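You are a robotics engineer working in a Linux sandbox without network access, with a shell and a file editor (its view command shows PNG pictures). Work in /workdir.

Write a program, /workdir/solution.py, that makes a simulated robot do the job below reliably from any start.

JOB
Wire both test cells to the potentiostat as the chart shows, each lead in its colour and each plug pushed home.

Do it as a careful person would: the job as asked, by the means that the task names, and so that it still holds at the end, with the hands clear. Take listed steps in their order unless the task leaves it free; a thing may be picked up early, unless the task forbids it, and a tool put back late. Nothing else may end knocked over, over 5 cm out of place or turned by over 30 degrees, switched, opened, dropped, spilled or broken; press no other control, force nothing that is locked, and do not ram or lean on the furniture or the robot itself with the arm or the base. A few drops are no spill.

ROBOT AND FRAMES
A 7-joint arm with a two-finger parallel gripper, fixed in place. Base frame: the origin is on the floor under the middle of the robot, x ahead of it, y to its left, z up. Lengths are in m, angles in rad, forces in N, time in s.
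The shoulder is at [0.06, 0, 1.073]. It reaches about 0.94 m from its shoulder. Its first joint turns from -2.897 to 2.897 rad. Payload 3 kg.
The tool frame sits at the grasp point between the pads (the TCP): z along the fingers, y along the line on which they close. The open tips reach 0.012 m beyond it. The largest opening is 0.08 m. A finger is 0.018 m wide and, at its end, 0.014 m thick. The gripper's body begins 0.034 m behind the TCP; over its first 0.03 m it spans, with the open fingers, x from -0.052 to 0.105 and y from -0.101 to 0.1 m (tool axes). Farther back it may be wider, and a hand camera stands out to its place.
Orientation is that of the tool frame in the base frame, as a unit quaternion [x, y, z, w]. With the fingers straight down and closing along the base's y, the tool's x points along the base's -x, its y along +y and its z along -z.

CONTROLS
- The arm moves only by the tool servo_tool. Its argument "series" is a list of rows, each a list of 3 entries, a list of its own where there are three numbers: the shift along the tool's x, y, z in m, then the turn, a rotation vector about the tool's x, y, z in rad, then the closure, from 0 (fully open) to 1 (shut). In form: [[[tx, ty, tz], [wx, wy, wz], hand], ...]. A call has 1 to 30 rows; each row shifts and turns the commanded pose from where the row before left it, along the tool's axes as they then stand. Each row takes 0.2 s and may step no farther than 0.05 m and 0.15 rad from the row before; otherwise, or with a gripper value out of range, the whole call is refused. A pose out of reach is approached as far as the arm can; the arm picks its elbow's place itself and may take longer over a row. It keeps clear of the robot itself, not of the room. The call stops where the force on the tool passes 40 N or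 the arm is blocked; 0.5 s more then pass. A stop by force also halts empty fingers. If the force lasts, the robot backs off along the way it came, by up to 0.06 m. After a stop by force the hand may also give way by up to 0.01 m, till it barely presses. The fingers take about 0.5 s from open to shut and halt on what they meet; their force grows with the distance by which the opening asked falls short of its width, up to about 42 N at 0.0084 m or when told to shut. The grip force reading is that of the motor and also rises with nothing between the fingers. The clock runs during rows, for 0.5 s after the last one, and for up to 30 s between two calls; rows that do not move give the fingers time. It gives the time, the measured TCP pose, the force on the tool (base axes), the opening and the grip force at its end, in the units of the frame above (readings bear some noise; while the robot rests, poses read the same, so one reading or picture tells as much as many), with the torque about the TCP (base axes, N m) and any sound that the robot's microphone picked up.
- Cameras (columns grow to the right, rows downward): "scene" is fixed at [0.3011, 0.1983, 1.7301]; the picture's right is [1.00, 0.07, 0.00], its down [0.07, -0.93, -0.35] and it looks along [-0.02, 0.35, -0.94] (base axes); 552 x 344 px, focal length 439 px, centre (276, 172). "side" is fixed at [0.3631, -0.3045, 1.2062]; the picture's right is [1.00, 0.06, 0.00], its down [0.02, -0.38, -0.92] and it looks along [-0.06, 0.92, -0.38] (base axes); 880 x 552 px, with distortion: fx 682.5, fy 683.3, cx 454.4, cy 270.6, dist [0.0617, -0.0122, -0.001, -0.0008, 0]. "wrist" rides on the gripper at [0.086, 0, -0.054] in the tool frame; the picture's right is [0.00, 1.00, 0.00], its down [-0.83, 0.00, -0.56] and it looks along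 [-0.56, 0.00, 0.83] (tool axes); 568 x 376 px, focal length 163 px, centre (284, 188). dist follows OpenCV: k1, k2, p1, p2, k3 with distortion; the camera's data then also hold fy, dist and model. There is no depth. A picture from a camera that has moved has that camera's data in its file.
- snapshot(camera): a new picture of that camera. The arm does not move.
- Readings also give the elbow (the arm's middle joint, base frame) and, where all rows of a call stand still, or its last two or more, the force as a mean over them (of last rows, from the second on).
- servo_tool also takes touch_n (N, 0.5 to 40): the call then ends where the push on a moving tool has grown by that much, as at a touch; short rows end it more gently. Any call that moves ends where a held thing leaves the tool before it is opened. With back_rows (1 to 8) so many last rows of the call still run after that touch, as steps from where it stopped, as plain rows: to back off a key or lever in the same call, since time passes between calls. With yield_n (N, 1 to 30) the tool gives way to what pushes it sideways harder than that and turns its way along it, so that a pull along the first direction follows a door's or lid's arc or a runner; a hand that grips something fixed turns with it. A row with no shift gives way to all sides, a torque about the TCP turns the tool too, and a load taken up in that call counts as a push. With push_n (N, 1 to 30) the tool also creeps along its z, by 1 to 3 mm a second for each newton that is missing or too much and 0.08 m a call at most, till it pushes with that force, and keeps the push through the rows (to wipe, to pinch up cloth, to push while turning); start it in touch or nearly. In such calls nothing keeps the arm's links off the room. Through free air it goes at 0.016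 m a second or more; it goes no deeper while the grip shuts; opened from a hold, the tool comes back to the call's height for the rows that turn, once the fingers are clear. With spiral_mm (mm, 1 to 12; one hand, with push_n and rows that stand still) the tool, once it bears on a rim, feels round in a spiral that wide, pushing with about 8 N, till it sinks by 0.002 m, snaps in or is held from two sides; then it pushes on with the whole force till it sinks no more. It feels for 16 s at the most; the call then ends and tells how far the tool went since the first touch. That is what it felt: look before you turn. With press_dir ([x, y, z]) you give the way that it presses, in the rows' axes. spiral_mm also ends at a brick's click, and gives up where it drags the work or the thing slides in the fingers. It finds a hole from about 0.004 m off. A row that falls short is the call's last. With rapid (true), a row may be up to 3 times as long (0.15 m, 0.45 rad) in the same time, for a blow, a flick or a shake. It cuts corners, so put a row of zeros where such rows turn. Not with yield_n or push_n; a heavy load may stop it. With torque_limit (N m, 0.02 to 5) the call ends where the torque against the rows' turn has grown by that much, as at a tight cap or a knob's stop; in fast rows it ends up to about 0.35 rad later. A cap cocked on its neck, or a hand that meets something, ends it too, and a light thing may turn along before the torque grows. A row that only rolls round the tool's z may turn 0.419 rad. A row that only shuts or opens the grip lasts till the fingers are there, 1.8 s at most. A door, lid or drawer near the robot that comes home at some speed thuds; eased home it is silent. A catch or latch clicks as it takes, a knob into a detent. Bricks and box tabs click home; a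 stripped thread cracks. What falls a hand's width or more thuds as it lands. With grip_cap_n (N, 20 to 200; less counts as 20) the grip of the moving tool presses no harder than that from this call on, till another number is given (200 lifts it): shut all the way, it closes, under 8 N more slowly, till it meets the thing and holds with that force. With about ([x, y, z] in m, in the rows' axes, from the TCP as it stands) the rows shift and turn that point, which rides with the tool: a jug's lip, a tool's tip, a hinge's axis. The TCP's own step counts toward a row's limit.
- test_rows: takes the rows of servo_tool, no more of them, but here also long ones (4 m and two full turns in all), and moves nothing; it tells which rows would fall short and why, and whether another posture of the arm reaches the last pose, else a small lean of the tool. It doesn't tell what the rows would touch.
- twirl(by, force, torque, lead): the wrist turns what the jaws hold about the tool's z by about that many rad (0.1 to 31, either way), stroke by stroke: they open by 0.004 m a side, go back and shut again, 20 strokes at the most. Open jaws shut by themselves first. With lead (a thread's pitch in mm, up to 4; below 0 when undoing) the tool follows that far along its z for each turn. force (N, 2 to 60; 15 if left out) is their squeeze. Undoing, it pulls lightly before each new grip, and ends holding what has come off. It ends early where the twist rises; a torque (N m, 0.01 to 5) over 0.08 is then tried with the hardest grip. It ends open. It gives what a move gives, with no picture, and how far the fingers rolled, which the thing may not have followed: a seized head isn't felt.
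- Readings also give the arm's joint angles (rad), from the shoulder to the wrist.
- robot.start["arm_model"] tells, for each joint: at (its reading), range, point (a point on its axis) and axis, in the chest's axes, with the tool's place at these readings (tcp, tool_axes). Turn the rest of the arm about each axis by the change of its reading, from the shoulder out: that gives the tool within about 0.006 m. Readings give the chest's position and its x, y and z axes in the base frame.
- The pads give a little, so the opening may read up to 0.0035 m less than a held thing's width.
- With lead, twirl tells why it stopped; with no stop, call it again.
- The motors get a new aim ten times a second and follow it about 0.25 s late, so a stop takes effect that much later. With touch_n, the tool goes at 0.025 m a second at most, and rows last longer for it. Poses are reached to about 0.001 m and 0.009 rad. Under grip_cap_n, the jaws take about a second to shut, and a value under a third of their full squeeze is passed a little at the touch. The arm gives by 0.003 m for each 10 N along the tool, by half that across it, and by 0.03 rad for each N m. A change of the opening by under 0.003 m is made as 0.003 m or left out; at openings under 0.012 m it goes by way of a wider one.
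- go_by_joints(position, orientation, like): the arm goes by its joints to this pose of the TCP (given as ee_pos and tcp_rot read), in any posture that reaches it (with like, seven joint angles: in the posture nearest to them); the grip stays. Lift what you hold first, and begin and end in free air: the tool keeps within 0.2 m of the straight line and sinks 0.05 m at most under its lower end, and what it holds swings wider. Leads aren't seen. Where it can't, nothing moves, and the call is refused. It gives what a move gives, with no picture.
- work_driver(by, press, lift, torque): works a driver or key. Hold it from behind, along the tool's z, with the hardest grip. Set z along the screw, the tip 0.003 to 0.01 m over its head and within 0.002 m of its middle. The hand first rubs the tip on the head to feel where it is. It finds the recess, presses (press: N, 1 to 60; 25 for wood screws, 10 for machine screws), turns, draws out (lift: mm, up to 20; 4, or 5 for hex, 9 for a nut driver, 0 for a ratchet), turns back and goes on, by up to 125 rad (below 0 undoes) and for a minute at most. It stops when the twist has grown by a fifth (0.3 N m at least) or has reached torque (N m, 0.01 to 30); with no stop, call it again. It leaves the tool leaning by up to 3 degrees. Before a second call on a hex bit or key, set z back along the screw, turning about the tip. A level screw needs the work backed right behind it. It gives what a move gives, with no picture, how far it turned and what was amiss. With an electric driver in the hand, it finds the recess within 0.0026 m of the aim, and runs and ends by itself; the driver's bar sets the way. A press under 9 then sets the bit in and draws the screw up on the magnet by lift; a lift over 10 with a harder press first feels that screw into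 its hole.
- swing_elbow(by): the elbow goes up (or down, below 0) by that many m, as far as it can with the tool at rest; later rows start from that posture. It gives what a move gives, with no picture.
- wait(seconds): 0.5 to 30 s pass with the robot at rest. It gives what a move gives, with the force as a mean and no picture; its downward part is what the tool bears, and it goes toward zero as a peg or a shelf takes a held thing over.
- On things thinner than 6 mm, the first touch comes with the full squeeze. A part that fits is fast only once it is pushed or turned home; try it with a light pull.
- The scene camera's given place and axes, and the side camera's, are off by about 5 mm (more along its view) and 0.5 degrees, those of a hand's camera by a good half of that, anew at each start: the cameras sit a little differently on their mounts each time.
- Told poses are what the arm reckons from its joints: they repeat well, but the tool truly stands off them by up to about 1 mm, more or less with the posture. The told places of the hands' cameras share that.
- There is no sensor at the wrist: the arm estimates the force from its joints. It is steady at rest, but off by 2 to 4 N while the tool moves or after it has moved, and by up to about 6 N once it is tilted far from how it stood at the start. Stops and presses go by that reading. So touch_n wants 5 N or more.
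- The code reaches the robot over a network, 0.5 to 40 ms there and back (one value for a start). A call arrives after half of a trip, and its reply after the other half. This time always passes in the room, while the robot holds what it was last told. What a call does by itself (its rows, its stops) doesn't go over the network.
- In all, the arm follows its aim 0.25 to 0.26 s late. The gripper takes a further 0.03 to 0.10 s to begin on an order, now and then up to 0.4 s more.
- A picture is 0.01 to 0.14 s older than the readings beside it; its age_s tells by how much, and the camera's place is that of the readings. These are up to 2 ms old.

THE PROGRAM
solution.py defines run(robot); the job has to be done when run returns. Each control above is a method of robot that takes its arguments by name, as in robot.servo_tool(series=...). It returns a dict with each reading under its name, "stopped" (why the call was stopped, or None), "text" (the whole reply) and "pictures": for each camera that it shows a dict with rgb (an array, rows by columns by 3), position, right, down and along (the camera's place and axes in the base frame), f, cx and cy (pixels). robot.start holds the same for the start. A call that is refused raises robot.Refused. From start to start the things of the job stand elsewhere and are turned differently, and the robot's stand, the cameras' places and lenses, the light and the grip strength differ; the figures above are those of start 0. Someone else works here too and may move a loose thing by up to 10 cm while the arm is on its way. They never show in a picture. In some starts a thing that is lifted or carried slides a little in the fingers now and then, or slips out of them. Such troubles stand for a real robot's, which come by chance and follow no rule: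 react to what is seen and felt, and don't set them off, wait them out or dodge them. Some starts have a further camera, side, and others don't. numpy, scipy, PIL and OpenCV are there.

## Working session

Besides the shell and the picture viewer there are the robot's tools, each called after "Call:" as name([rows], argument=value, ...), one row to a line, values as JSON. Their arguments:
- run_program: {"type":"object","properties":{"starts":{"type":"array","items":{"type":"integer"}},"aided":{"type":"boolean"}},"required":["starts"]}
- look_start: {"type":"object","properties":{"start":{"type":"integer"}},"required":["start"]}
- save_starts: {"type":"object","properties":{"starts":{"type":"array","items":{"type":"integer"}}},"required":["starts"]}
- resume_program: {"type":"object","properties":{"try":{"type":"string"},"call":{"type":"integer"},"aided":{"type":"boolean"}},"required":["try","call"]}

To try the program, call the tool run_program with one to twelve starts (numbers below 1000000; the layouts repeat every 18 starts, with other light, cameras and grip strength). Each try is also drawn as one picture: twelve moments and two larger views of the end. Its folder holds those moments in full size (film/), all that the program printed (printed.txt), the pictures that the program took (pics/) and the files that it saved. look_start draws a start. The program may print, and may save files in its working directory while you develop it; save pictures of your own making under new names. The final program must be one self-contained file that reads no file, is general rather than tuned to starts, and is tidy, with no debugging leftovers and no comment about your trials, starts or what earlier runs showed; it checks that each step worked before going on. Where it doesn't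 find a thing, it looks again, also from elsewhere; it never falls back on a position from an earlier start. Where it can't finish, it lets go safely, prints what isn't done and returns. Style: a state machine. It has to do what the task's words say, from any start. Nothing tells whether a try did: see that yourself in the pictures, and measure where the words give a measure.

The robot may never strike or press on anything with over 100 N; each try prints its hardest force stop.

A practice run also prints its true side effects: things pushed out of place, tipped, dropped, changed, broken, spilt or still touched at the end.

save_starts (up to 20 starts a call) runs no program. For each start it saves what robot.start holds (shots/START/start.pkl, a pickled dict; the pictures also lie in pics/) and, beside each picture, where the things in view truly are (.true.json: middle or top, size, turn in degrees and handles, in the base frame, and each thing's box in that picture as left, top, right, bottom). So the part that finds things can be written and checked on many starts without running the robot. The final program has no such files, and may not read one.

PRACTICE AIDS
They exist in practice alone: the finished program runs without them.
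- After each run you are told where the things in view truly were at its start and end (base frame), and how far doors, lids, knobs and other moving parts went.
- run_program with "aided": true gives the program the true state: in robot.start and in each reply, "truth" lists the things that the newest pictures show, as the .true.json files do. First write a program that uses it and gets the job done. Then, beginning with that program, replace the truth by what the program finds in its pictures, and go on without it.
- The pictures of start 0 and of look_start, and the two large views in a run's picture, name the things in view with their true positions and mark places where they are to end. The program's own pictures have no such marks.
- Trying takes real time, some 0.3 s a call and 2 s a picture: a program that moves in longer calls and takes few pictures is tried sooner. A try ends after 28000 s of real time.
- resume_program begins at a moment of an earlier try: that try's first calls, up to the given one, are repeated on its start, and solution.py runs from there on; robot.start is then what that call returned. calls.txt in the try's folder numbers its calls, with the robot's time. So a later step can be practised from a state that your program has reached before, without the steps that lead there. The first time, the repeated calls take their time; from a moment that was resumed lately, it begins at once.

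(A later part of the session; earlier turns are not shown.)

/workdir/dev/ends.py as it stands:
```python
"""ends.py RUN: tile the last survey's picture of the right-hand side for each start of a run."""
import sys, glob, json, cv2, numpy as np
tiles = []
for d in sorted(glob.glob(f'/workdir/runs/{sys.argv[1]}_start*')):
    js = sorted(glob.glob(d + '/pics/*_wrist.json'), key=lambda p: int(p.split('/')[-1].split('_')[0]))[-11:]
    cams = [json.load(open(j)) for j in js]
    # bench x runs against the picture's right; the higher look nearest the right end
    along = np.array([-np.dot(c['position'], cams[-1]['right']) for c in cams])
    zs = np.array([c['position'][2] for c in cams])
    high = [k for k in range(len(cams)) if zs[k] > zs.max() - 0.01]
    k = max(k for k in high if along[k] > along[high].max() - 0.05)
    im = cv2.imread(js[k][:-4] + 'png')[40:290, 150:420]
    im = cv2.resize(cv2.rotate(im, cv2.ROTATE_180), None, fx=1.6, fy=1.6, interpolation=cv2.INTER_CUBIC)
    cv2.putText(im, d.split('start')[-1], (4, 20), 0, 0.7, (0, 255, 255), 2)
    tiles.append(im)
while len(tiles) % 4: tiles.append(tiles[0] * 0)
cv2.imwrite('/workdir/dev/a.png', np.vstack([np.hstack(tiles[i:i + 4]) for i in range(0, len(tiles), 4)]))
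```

Call:
run_program(starts=[1026,1027,1028,1029,1030,54000,54001,54002,54003,54004,54035,54071], aided=false)

```text
start 1026: the program ran to its end; ended at 870 s after 463 calls; force stops 1, the hardest at 40 N; side effects: none; picture: runs/052_start1026/film.png
truly, at the start (base frame, m): green lead middle [0.17, 0.591, 0.739]; green plug middle [0.222, 0.69, 0.743], turned -44.0 degrees; green plug middle [0.266, 0.648, 0.743], turned -44.0 degrees; blue lead middle [0.232, 0.507, 0.739]; blue plug middle [0.308, 0.59, 0.743], turned -58.0 degrees; blue plug middle [0.34, 0.539, 0.743], turned -58.0 degrees; red lead middle [0.015, 0.69, 0.739]; red plug middle [0.091, 0.773, 0.743], turned -58.0 degrees; red plug middle [0.123, 0.722, 0.743], turned -58.0 degrees; green lead middle [0.495, 0.292, 0.739]; green plug middle [0.57, 0.375, 0.743], turned -58.0 degrees; green plug middle [0.602, 0.324, 0.743], turned -58.0 degrees; blue lead middle [0.38, 0.4, 0.739]; blue plug middle [0.395, 0.511, 0.743], turned -23.0 degrees; blue plug middle [0.45, 0.488, 0.743], turned -23.0 degrees; red lead middle [0.374, 0.261, 0.739]
truly, at the end (base frame, m): green lead middle [0.216, 0.651, 0.757]; green plug middle [0.236, 0.773, 0.78], turned -45.0 degrees; green plug middle [0.338, 0.67, 0.78], turned -45.0 degrees; blue lead middle [0.223, 0.659, 0.764]; blue plug middle [0.207, 0.801, 0.78], turned -45.0 degrees; blue plug middle [0.366, 0.642, 0.78], turned -45.0 degrees; red lead middle [0.266, 0.618, 0.777]; red plug middle [0.394, 0.614, 0.78], turned -46.0 degrees; red plug middle [0.264, 0.744, 0.78], turned -45.0 degrees; green lead middle [0.455, 0.429, 0.779]; green plug middle [0.582, 0.426, 0.78], turned -45.0 degrees; green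 plug middle [0.451, 0.557, 0.78], turned -45.0 degrees; blue lead middle [0.495, 0.387, 0.764]; blue plug middle [0.479, 0.529, 0.78], turned -45.0 degrees; blue plug middle [0.638, 0.37, 0.78], turned -45.0 degrees; red lead middle [0.488, 0.378, 0.758]
The fingers met something on their way.
Both cells are wired and all plugs are home.

start 1027: the program ran to its end; ended at 896 s after 493 calls; force stops 0; side effects: none; picture: runs/052_start1027/film.png
truly, at the start (base frame, m): green lead middle [0.323, 0.482, 0.739]; green plug middle [0.37, 0.584, 0.743], turned -41.0 degrees; green plug middle [0.416, 0.545, 0.743], turned -41.0 degrees; blue lead middle [0.381, 0.368, 0.739]; blue plug middle [0.452, 0.456, 0.743], turned -55.0 degrees; blue plug middle [0.486, 0.407, 0.743], turned -55.0 degrees; red lead middle [0.194, 0.575, 0.739]; red plug middle [0.245, 0.675, 0.743], turned -42.0 degrees; red plug middle [0.289, 0.635, 0.743], turned -42.0 degrees; green lead middle [0.693, 0.094, 0.739]; green plug middle [0.735, 0.198, 0.743], turned -38.0 degrees; green plug middle [0.783, 0.161, 0.743], turned -38.0 degrees; blue lead middle [0.445, 0.276, 0.739]; blue plug middle [0.507, 0.369, 0.743], turned -50.0 degrees; blue plug middle [0.546, 0.323, 0.743], turned -50.0 degrees; red lead middle [0.566, 0.236, 0.739]
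truly, at the end (base frame, m): green lead middle [0.357, 0.509, 0.758]; green plug middle [0.377, 0.631, 0.78], turned -45.0 degrees; green plug middle [0.479, 0.529, 0.78], turned -45.0 degrees; blue lead middle [0.364, 0.517, 0.764]; blue plug middle [0.349, 0.659, 0.78], turned -45.0 degrees; blue plug middle [0.508, 0.501, 0.78], turned -45.0 degrees; red lead middle [0.408, 0.476, 0.779]; red plug middle [0.536, 0.472, 0.78], turned -45.0 degrees; red plug middle [0.405, 0.603, 0.78], turned -45.0 degrees; green lead middle [0.597, 0.287, 0.779]; green plug middle [0.723, 0.285, 0.78], turned -45.0 degrees; green plug middle [0.593, 0.416, 0.78], turned -45.0 degrees; blue lead middle [0.637, 0.244, 0.764]; blue plug middle [0.621, 0.387, 0.78], turned -45.0 degrees; blue plug middle [0.78, 0.228, 0.78], turned -45.0 degrees; red lead middle [0.629, 0.237, 0.758]
Both cells are wired and all plugs are home.

start 1028: the program ran to its end; ended at 1193 s after 722 calls; force stops 0; side effects: none; picture: runs/052_start1028/film.png
truly, at the start (base frame, m): green lead middle [0.107, 0.601, 0.739]; green plug middle [0.191, 0.673, 0.743], turned -66.0 degrees; green plug middle [0.218, 0.62, 0.743], turned -66.0 degrees; blue lead middle [0.272, 0.508, 0.739]; blue plug middle [0.293, 0.617, 0.743], turned -25.0 degrees; blue plug middle [0.342, 0.595, 0.743], turned -26.0 degrees; red lead middle [0.098, 0.671, 0.74]; red plug middle [0.136, 0.777, 0.743], turned -35.0 degrees; red plug middle [0.185, 0.742, 0.743], turned -36.0 degrees; green lead middle [0.364, 0.266, 0.739]; green plug middle [0.447, 0.342, 0.743], turned -63.0 degrees; green plug middle [0.474, 0.288, 0.743], turned -63.0 degrees; blue lead middle [0.318, 0.452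, 0.74]; blue plug middle [0.416, 0.505, 0.743], turned -75.0 degrees; blue plug middle [0.426, 0.465, 0.743], turned -70.0 degrees; red lead middle [0.475, 0.319, 0.745]
truly, at the end (base frame, m): green lead middle [0.215, 0.652, 0.756]; green plug middle [0.236, 0.773, 0.78], turned -45.0 degrees; green plug middle [0.338, 0.67, 0.78], turned -45.0 degrees; blue lead middle [0.224, 0.659, 0.762]; blue plug middle [0.207, 0.801, 0.78], turned -45.0 degrees; blue plug middle [0.366, 0.642, 0.78], turned -45.0 degrees; red lead middle [0.266, 0.616, 0.778]; red plug middle [0.395, 0.614, 0.78], turned -45.0 degrees; red plug middle [0.264, 0.744, 0.78], turned -45.0 degrees; green lead middle [0.447, 0.426, 0.762]; green plug middle [0.451, 0.557, 0.78], turned -45.0 degrees; green plug middle [0.582, 0.426, 0.78], turned -45.0 degrees; blue lead middle [0.5, 0.392, 0.779]; blue plug middle [0.638, 0.37, 0.78], turned -45.0 degrees; blue plug middle [0.48, 0.529, 0.78], turned -45.0 degrees; red lead middle [0.487, 0.379, 0.76]
Both cells are wired and all plugs are home.

start 1029: the program ran to its end; ended at 804 s after 453 calls; force stops 0; side effects: none; picture: runs/052_start1029/film.png
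truly, at the start (base frame, m): green lead middle [0.38, 0.362, 0.739]; green plug middle [0.475, 0.421, 0.743], turned -74.0 degrees; green plug middle [0.492, 0.364, 0.743], turned -74.0 degrees; blue lead middle [0.426, 0.281, 0.739]; blue plug middle [0.536, 0.304, 0.743], turned -94.0 degrees; blue plug middle [0.532, 0.244, 0.743], turned -94.0 degrees; red lead middle [0.4, 0.566, 0.739]; red plug middle [0.512, 0.554, 0.743], turned -112.0 degrees; red plug middle [0.49, 0.498, 0.743], turned -112.0 degrees; green lead middle [0.423, -0.114, 0.739]; green plug middle [0.531, -0.084, 0.743], turned -90.0 degrees; green plug middle [0.531, -0.144, 0.743], turned -90.0 degrees; blue lead middle [0.404, 0.082, 0.739]; blue plug middle [0.473, 0.172, 0.743], turned -53.0 degrees; blue plug middle [0.507, 0.122, 0.743], turned -56.0 degrees; red lead middle [0.434, 0.057, 0.74]
truly, at the end (base frame, m): green lead middle [0.513, 0.408, 0.758]; green plug middle [0.613, 0.48, 0.78], turned -90.0 degrees; green plug middle [0.613, 0.335, 0.78], turned -90.0 degrees; blue lead middle [0.524, 0.408, 0.764]; blue plug middle [0.613, 0.52, 0.78], turned -90.0 degrees; blue plug middle [0.613, 0.295, 0.78], turned -90.0 degrees; red lead middle [0.525, 0.348, 0.778]; red plug middle [0.613, 0.255, 0.78], turned -90.0 degrees; red plug middle [0.613, 0.44, 0.78], turned -90.0 degrees; green lead middle [0.526, 0.082, 0.778]; green plug middle [0.613, -0.01, 0.78], turned -90.0 degrees; green plug middle [0.613, 0.175, 0.78], turned -90.0 degrees; blue lead middle [0.525, 0.024, 0.761]; blue plug middle [0.613, 0.135, 0.78], turned -90.0 degrees; blue plug middle [0.613, -0.09, 0.78], turned -91.0 degrees; red lead middle [0.513, 0.022, 0.758]
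Both cells are wired and all plugs are home.

start 1030: the program ran to its end; ended at 888 s after 471 calls; force stops 0; side effects: none; picture: runs/052_start1030/film.png
truly, at the start (base frame, m): green lead middle [0.063, 0.5, 0.739]; green plug middle [0.12, 0.597, 0.743], turned -47.0 degrees; green plug middle [0.161, 0.553, 0.743], turned -47.0 degrees; blue lead middle [0.183, 0.499, 0.739]; blue plug middle [0.22, 0.605, 0.743], turned -35.0 degrees; blue plug middle [0.269, 0.57, 0.743], turned -35.0 degrees; red lead middle [0.081, 0.625, 0.739]; red plug middle [0.103, 0.735, 0.743], turned -27.0 degrees; red plug middle [0.156, 0.708, 0.743], turned -27.0 degrees; green lead middle [0.355, 0.215, 0.739]; green plug middle [0.429, 0.299, 0.743], turned -57.0 degrees; green plug middle [0.462, 0.249, 0.743], turned -57.0 degrees; blue lead middle [0.238, 0.442, 0.739]; blue plug middle [0.293, 0.54, 0.743], turned -45.0 degrees; blue plug middle [0.336, 0.497, 0.743], turned -45.0 degrees; red lead middle [0.392, 0.329, 0.739]
truly, at the end (base frame, m): green lead middle [0.145, 0.651, 0.757]; green plug middle [0.165, 0.773, 0.78], turned -45.0 degrees; green plug middle [0.267, 0.67, 0.78], turned -45.0 degrees; blue lead middle [0.153, 0.658, 0.763]; blue plug middle [0.137, 0.801, 0.78], turned -45.0 degrees; blue plug middle [0.295, 0.642, 0.78], turned -45.0 degrees; red lead middle [0.196, 0.618, 0.777]; red plug middle [0.324, 0.614, 0.78], turned -45.0 degrees; red plug middle [0.193, 0.744, 0.78], turned -45.0 degrees; green lead middle [0.382, 0.429, 0.778]; green plug middle [0.511, 0.426, 0.78], turned -45.0 degrees; green plug middle [0.38, 0.557, 0.78], turned -45.0 degrees; blue lead middle [0.425, 0.387, 0.762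]; blue plug middle [0.409, 0.529, 0.78], turned -45.0 degrees; blue plug middle [0.568, 0.37, 0.78], turned -45.0 degrees; red lead middle [0.414, 0.382, 0.757]
Both cells are wired and all plugs are home.

start 54000: the program ran to its end; ended at 810 s after 464 calls; force stops 0; side effects: none; picture: runs/052_start54000/film.png
truly, at the start (base frame, m): green lead middle [0.17, 0.591, 0.739]; green plug middle [0.222, 0.69, 0.743], turned -44.0 degrees; green plug middle [0.266, 0.649, 0.743], turned -44.0 degrees; blue lead middle [0.232, 0.507, 0.739]; blue plug middle [0.308, 0.59, 0.743], turned -58.0 degrees; blue plug middle [0.34, 0.539, 0.743], turned -58.0 degrees; red lead middle [0.015, 0.69, 0.739]; red plug middle [0.091, 0.773, 0.743], turned -58.0 degrees; red plug middle [0.123, 0.722, 0.743], turned -58.0 degrees; green lead middle [0.495, 0.292, 0.739]; green plug middle [0.57, 0.375, 0.743], turned -58.0 degrees; green plug middle [0.602, 0.325, 0.743], turned -58.0 degrees; blue lead middle [0.38, 0.4, 0.739]; blue plug middle [0.395, 0.511, 0.743], turned -23.0 degrees; blue plug middle [0.45, 0.488, 0.743], turned -23.0 degrees; red lead middle [0.374, 0.261, 0.739]
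truly, at the end (base frame, m): green lead middle [0.216, 0.651, 0.757]; green plug middle [0.235, 0.773, 0.78], turned -45.0 degrees; green plug middle [0.338, 0.67, 0.78], turned -45.0 degrees; blue lead middle [0.223, 0.659, 0.764]; blue plug middle [0.207, 0.801, 0.78], turned -45.0 degrees; blue plug middle [0.366, 0.642, 0.78], turned -45.0 degrees; red lead middle [0.266, 0.617, 0.778]; red plug middle [0.394, 0.614, 0.78], turned -45.0 degrees; red plug middle [0.264, 0.744, 0.78], turned -45.0 degrees; green lead middle [0.455, 0.429, 0.777]; green plug middle [0.582, 0.426, 0.78], turned -45.0 degrees; green plug middle [0.451, 0.557, 0.78], turned -45.0 degrees; blue lead middle [0.495, 0.387, 0.763]; blue plug middle [0.479, 0.529, 0.78], turned -45.0 degrees; blue plug middle [0.638, 0.37, 0.78], turned -45.0 degrees; red lead middle [0.488, 0.378, 0.757]
Both cells are wired and all plugs are home.

start 54001: the program ran to its end; ended at 904 s after 489 calls; force stops 0; side effects: none; picture: runs/052_start54001/film.png
truly, at the start (base frame, m): green lead middle [0.323, 0.482, 0.739]; green plug middle [0.371, 0.584, 0.743], turned -41.0 degrees; green plug middle [0.416, 0.545, 0.743], turned -41.0 degrees; blue lead middle [0.381, 0.368, 0.739]; blue plug middle [0.452, 0.455, 0.743], turned -55.0 degrees; blue plug middle [0.487, 0.406, 0.743], turned -55.0 degrees; red lead middle [0.194, 0.575, 0.739]; red plug middle [0.245, 0.675, 0.743], turned -42.0 degrees; red plug middle [0.29, 0.635, 0.743], turned -42.0 degrees; green lead middle [0.693, 0.094, 0.739]; green plug middle [0.735, 0.197, 0.743], turned -38.0 degrees; green plug middle [0.783, 0.161, 0.743], turned -38.0 degrees; blue lead middle [0.445, 0.276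, 0.739]; blue plug middle [0.507, 0.369, 0.743], turned -50.0 degrees; blue plug middle [0.546, 0.323, 0.743], turned -50.0 degrees; red lead middle [0.566, 0.235, 0.739]
truly, at the end (base frame, m): green lead middle [0.357, 0.509, 0.758]; green plug middle [0.377, 0.631, 0.78], turned -45.0 degrees; green plug middle [0.479, 0.529, 0.78], turned -45.0 degrees; blue lead middle [0.364, 0.517, 0.764]; blue plug middle [0.349, 0.66, 0.78], turned -45.0 degrees; blue plug middle [0.508, 0.501, 0.78], turned -45.0 degrees; red lead middle [0.409, 0.477, 0.779]; red plug middle [0.536, 0.472, 0.78], turned -45.0 degrees; red plug middle [0.405, 0.603, 0.78], turned -45.0 degrees; green lead middle [0.597, 0.287, 0.779]; green plug middle [0.723, 0.285, 0.78], turned -45.0 degrees; green plug middle [0.593, 0.415, 0.78], turned -45.0 degrees; blue lead middle [0.637, 0.244, 0.764]; blue plug middle [0.621, 0.387, 0.78], turned -44.0 degrees; blue plug middle [0.78, 0.228, 0.78], turned -46.0 degrees; red lead middle [0.629, 0.237, 0.758]
Both cells are wired and all plugs are home.

start 54002: the program ran to its end; ended at 1156 s after 666 calls; force stops 0; side effects: none; picture: runs/052_start54002/film.png
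truly, at the start (base frame, m): green lead middle [0.107, 0.601, 0.739]; green plug middle [0.191, 0.673, 0.743], turned -66.0 degrees; green plug middle [0.218, 0.62, 0.743], turned -66.0 degrees; blue lead middle [0.272, 0.508, 0.739]; blue plug middle [0.293, 0.617, 0.743], turned -25.0 degrees; blue plug middle [0.342, 0.595, 0.743], turned -26.0 degrees; red lead middle [0.098, 0.671, 0.74]; red plug middle [0.136, 0.777, 0.743], turned -35.0 degrees; red plug middle [0.185, 0.742, 0.743], turned -36.0 degrees; green lead middle [0.364, 0.266, 0.739]; green plug middle [0.447, 0.342, 0.743], turned -63.0 degrees; green plug middle [0.474, 0.288, 0.743], turned -63.0 degrees; blue lead middle [0.318, 0.452, 0.74]; blue plug middle [0.416, 0.505, 0.743], turned -75.0 degrees; blue plug middle [0.426, 0.465, 0.743], turned -70.0 degrees; red lead middle [0.475, 0.319, 0.745]
truly, at the end (base frame, m): green lead middle [0.217, 0.65, 0.758]; green plug middle [0.236, 0.773, 0.78], turned -44.0 degrees; green plug middle [0.338, 0.67, 0.78], turned -45.0 degrees; blue lead middle [0.223, 0.659, 0.764]; blue plug middle [0.207, 0.801, 0.78], turned -45.0 degrees; blue plug middle [0.366, 0.642, 0.78], turned -45.0 degrees; red lead middle [0.261, 0.611, 0.764]; red plug middle [0.264, 0.744, 0.78], turned -45.0 degrees; red plug middle [0.395, 0.614, 0.78], turned -45.0 degrees; green lead middle [0.448, 0.428, 0.758]; green plug middle [0.451, 0.557, 0.78], turned -45.0 degrees; green plug middle [0.582, 0.426, 0.78], turned -45.0 degrees; blue lead middle [0.502, 0.392, 0.775]; blue plug middle [0.639, 0.37, 0.78], turned -45.0 degrees; blue plug middle [0.48, 0.529, 0.78], turned -45.0 degrees; red lead middle [0.531, 0.401, 0.816]
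Both cells are wired and all plugs are home.

start 54003: the program ran to its end; ended at 820 s after 448 calls; force stops 0; side effects: none; picture: runs/052_start54003/film.png
truly, at the start (base frame, m): green lead middle [0.38, 0.362, 0.739]; green plug middle [0.475, 0.421, 0.743], turned -74.0 degrees; green plug middle [0.492, 0.364, 0.743], turned -74.0 degrees; blue lead middle [0.426, 0.281, 0.739]; blue plug middle [0.536, 0.304, 0.743], turned -94.0 degrees; blue plug middle [0.532, 0.244, 0.743], turned -94.0 degrees; red lead middle [0.4, 0.566, 0.739]; red plug middle [0.512, 0.554, 0.743], turned -112.0 degrees; red plug middle [0.49, 0.498, 0.743], turned -112.0 degrees; green lead middle [0.423, -0.114, 0.739]; green plug middle [0.531, -0.084, 0.743], turned -90.0 degrees; green plug middle [0.531, -0.144, 0.743], turned -90.0 degrees; blue lead middle [0.404, 0.082, 0.739]; blue plug middle [0.473, 0.172, 0.743], turned -53.0 degrees; blue plug middle [0.507, 0.122, 0.743], turned -56.0 degrees; red lead middle [0.434, 0.057, 0.74]
truly, at the end (base frame, m): green lead middle [0.513, 0.408, 0.757]; green plug middle [0.613, 0.48, 0.78], turned -90.0 degrees; green plug middle [0.613, 0.335, 0.78], turned -90.0 degrees; blue lead middle [0.524, 0.408, 0.764]; blue plug middle [0.613, 0.52, 0.78], turned -90.0 degrees; blue plug middle [0.613, 0.295, 0.78], turned -91.0 degrees; red lead middle [0.525, 0.349, 0.778]; red plug middle [0.613, 0.255, 0.78], turned -90.0 degrees; red plug middle [0.613, 0.44, 0.78], turned -90.0 degrees; green lead middle [0.525, 0.082, 0.778]; green plug middle [0.613, -0.01, 0.78], turned -90.0 degrees; green plug middle [0.613, 0.175, 0.78], turned -90.0 degrees; blue lead middle [0.525, 0.024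, 0.761]; blue plug middle [0.613, 0.135, 0.78], turned -90.0 degrees; blue plug middle [0.613, -0.09, 0.78], turned -91.0 degrees; red lead middle [0.513, 0.022, 0.757]
Both cells are wired and all plugs are home.

start 54004: the program ran to its end; ended at 960 s after 525 calls; force stops 0; side effects: none; picture: runs/052_start54004/film.png
truly, at the start (base frame, m): green lead middle [0.063, 0.5, 0.739]; green plug middle [0.12, 0.596, 0.743], turned -47.0 degrees; green plug middle [0.161, 0.553, 0.743], turned -47.0 degrees; blue lead middle [0.183, 0.499, 0.739]; blue plug middle [0.22, 0.605, 0.743], turned -35.0 degrees; blue plug middle [0.269, 0.57, 0.743], turned -35.0 degrees; red lead middle [0.081, 0.625, 0.739]; red plug middle [0.103, 0.735, 0.743], turned -27.0 degrees; red plug middle [0.156, 0.708, 0.743], turned -27.0 degrees; green lead middle [0.355, 0.215, 0.739]; green plug middle [0.429, 0.299, 0.743], turned -57.0 degrees; green plug middle [0.462, 0.249, 0.743], turned -57.0 degrees; blue lead middle [0.238, 0.442, 0.739]; blue plug middle [0.294, 0.54, 0.743], turned -45.0 degrees; blue plug middle [0.336, 0.497, 0.743], turned -45.0 degrees; red lead middle [0.392, 0.329, 0.739]
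truly, at the end (base frame, m): green lead middle [0.145, 0.651, 0.758]; green plug middle [0.165, 0.773, 0.78], turned -45.0 degrees; green plug middle [0.267, 0.67, 0.78], turned -45.0 degrees; blue lead middle [0.152, 0.658, 0.764]; blue plug middle [0.137, 0.801, 0.78], turned -45.0 degrees; blue plug middle [0.295, 0.642, 0.78], turned -46.0 degrees; red lead middle [0.195, 0.618, 0.779]; red plug middle [0.324, 0.614, 0.78], turned -45.0 degrees; red plug middle [0.193, 0.744, 0.78], turned -45.0 degrees; green lead middle [0.381, 0.431, 0.775]; green plug middle [0.511, 0.426, 0.78], turned -45.0 degrees; green plug middle [0.381, 0.557, 0.78], turned -44.0 degrees; blue lead middle [0.427, 0.392, 0.77]; blue plug middle [0.568, 0.37, 0.78], turned -45.0 degrees; blue plug middle [0.409, 0.529, 0.78], turned -45.0 degrees; red lead middle [0.424, 0.373, 0.758]
A plug had to be drawn clear first.
Both cells are wired and all plugs are home.

start 54035: the program ran to its end; ended at 1104 s after 518 calls; force stops 0; side effects: none; picture: runs/052_start54035/film.png
truly, at the start (base frame, m): green lead middle [-0.047, 0.545, 0.739]; green plug middle [0.045, 0.609, 0.743], turned -71.0 degrees; green plug middle [0.064, 0.552, 0.743], turned -71.0 degrees; blue lead middle [0.101, 0.502, 0.739]; blue plug middle [0.173, 0.588, 0.743], turned -56.0 degrees; blue plug middle [0.207, 0.539, 0.743], turned -56.0 degrees; red lead middle [-0.097, 0.715, 0.739]; red plug middle [-0.006, 0.781, 0.743], turned -70.0 degrees; red plug middle [0.015, 0.724, 0.743], turned -70.0 degrees; green lead middle [0.358, 0.246, 0.739]; green plug middle [0.396, 0.352, 0.743], turned -36.0 degrees; green plug middle [0.445, 0.317, 0.743], turned -36.0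 degrees; blue lead middle [0.24, 0.407, 0.739]; blue plug middle [0.257, 0.517, 0.743], turned -27.0 degrees; blue plug middle [0.312, 0.493, 0.743], turned -24.0 degrees; red lead middle [0.227, 0.353, 0.74]
truly, at the end (base frame, m): green lead middle [0.074, 0.651, 0.758]; green plug middle [0.094, 0.773, 0.78], turned -45.0 degrees; green plug middle [0.196, 0.67, 0.78], turned -45.0 degrees; blue lead middle [0.082, 0.658, 0.764]; blue plug middle [0.066, 0.801, 0.78], turned -45.0 degrees; blue plug middle [0.225, 0.642, 0.78], turned -46.0 degrees; red lead middle [0.125, 0.618, 0.779]; red plug middle [0.253, 0.614, 0.78], turned -45.0 degrees; red plug middle [0.122, 0.744, 0.78], turned -45.0 degrees; green lead middle [0.313, 0.429, 0.78]; green plug middle [0.441, 0.426, 0.78], turned -45.0 degrees; green plug middle [0.31, 0.557, 0.78], turned -45.0 degrees; blue lead middle [0.354, 0.386, 0.764]; blue plug middle [0.338, 0.529, 0.78], turned -45.0 degrees; blue plug middle [0.497, 0.37, 0.78], turned -45.0 degrees; red lead middle [0.346, 0.379, 0.758]
Both cells are wired and all plugs are home.

start 54071: the program ran to its end; ended at 1341 s after 1020 calls; force stops 0; side effects: none; picture: runs/052_start54071/film.png
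truly, at the start (base frame, m): green lead middle [-0.047, 0.545, 0.739]; green plug middle [0.045, 0.609, 0.743], turned -71.0 degrees; green plug middle [0.064, 0.552, 0.743], turned -71.0 degrees; blue lead middle [0.101, 0.502, 0.739]; blue plug middle [0.173, 0.588, 0.743], turned -56.0 degrees; blue plug middle [0.207, 0.539, 0.743], turned -56.0 degrees; red lead middle [-0.097, 0.715, 0.739]; red plug middle [-0.006, 0.781, 0.743], turned -70.0 degrees; red plug middle [0.015, 0.724, 0.743], turned -70.0 degrees; green lead middle [0.358, 0.246, 0.739]; green plug middle [0.396, 0.352, 0.743], turned -36.0 degrees; green plug middle [0.445, 0.317, 0.743], turned -36.0 degrees; blue lead middle [0.24, 0.407, 0.739]; blue plug middle [0.257, 0.517, 0.743], turned -27.0 degrees; blue plug middle [0.312, 0.493, 0.743], turned -24.0 degrees; red lead middle [0.227, 0.353, 0.74]
truly, at the end (base frame, m): green lead middle [0.075, 0.65, 0.759]; green plug middle [0.094, 0.773, 0.78], turned -45.0 degrees; green plug middle [0.197, 0.67, 0.78], turned -45.0 degrees; blue lead middle [0.102, 0.505, 0.739]; blue plug middle [0.177, 0.59, 0.743], turned -54.0 degrees; blue plug middle [0.207, 0.539, 0.743], turned -56.0 degrees; red lead middle [-0.097, 0.715, 0.739]; green lead middle [0.307, 0.424, 0.765]; green plug middle [0.44, 0.426, 0.78], turned -45.0 degrees; green plug middle [0.31, 0.557, 0.78], turned -45.0 degrees; blue lead middle [0.339, 0.355, 0.757]; blue plug middle [0.244, 0.473, 0.75], turned -12.0 degrees; blue plug middle [0.497, 0.37, 0.78], turned -45.0 degrees; red lead middle [0.348, 0.377, 0.759]; red plug middle [0.366, 0.5, 0.78], turned -45.0 degrees; red plug middle [0.469, 0.398, 0.78], turned -45.0 degrees
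A plug had to be drawn clear first.
The plug is out of reach.
The plug is out of reach.
The plug is out of reach.
The plug is out of reach.
The plug does not sit in the fingers as it should.
The plug is out of reach.
The plug is out of reach.
The plug is out of reach.
The plug is out of reach.
The plug is out of reach.
The plug is out of reach.
Not done: blue socket 1, green socket 2, red socket 3, blue socket 5, red socket 6, blue socket 8
```

```bash
cd /workdir; python dev/ends.py 052; python - <<'EOF'
import itertools
L=[l.split() for l in open('runs/052_start54071/calls.txt')]
out=[]
for k,g in itertools.groupby(L,key=lambda l:l[3]):
    g=list(g)
    if k in('test_rows','go_by_joints'): out.append(f"{g[0][0]}:{k[:4]}x{len(g)}@{g[0][1]}")
print(' '.join(out))
EOF
```

```text
1:testx3@0.1 60:go_bx1@208.2 65:testx1@211.7 96:testx1@278.3 123:go_bx1@351.3 128:testx1@359.1 150:go_bx1@397.5 155:testx1@403.5 180:testx1@444.1 205:testx1@483.7 232:testx1@519.6 273:testx1@567.3 314:testx1@636.3 350:testx1@691.1 387:testx2@744.0 425:testx1@790.0 460:testx1@826.8 503:testx1@893.4 545:testx1@960.0 586:testx3@1013.7 630:testx4@1083.8 660:testx12@1101.1 698:testx12@1127.7 736:testx12@1150.2 774:testx1@1168.6 815:testx12@1225.7 853:testx12@1247.1 891:testx12@1271.2 929:testx6@1294.6 962:testx12@1311.6 1000:testx12@1340.6
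```

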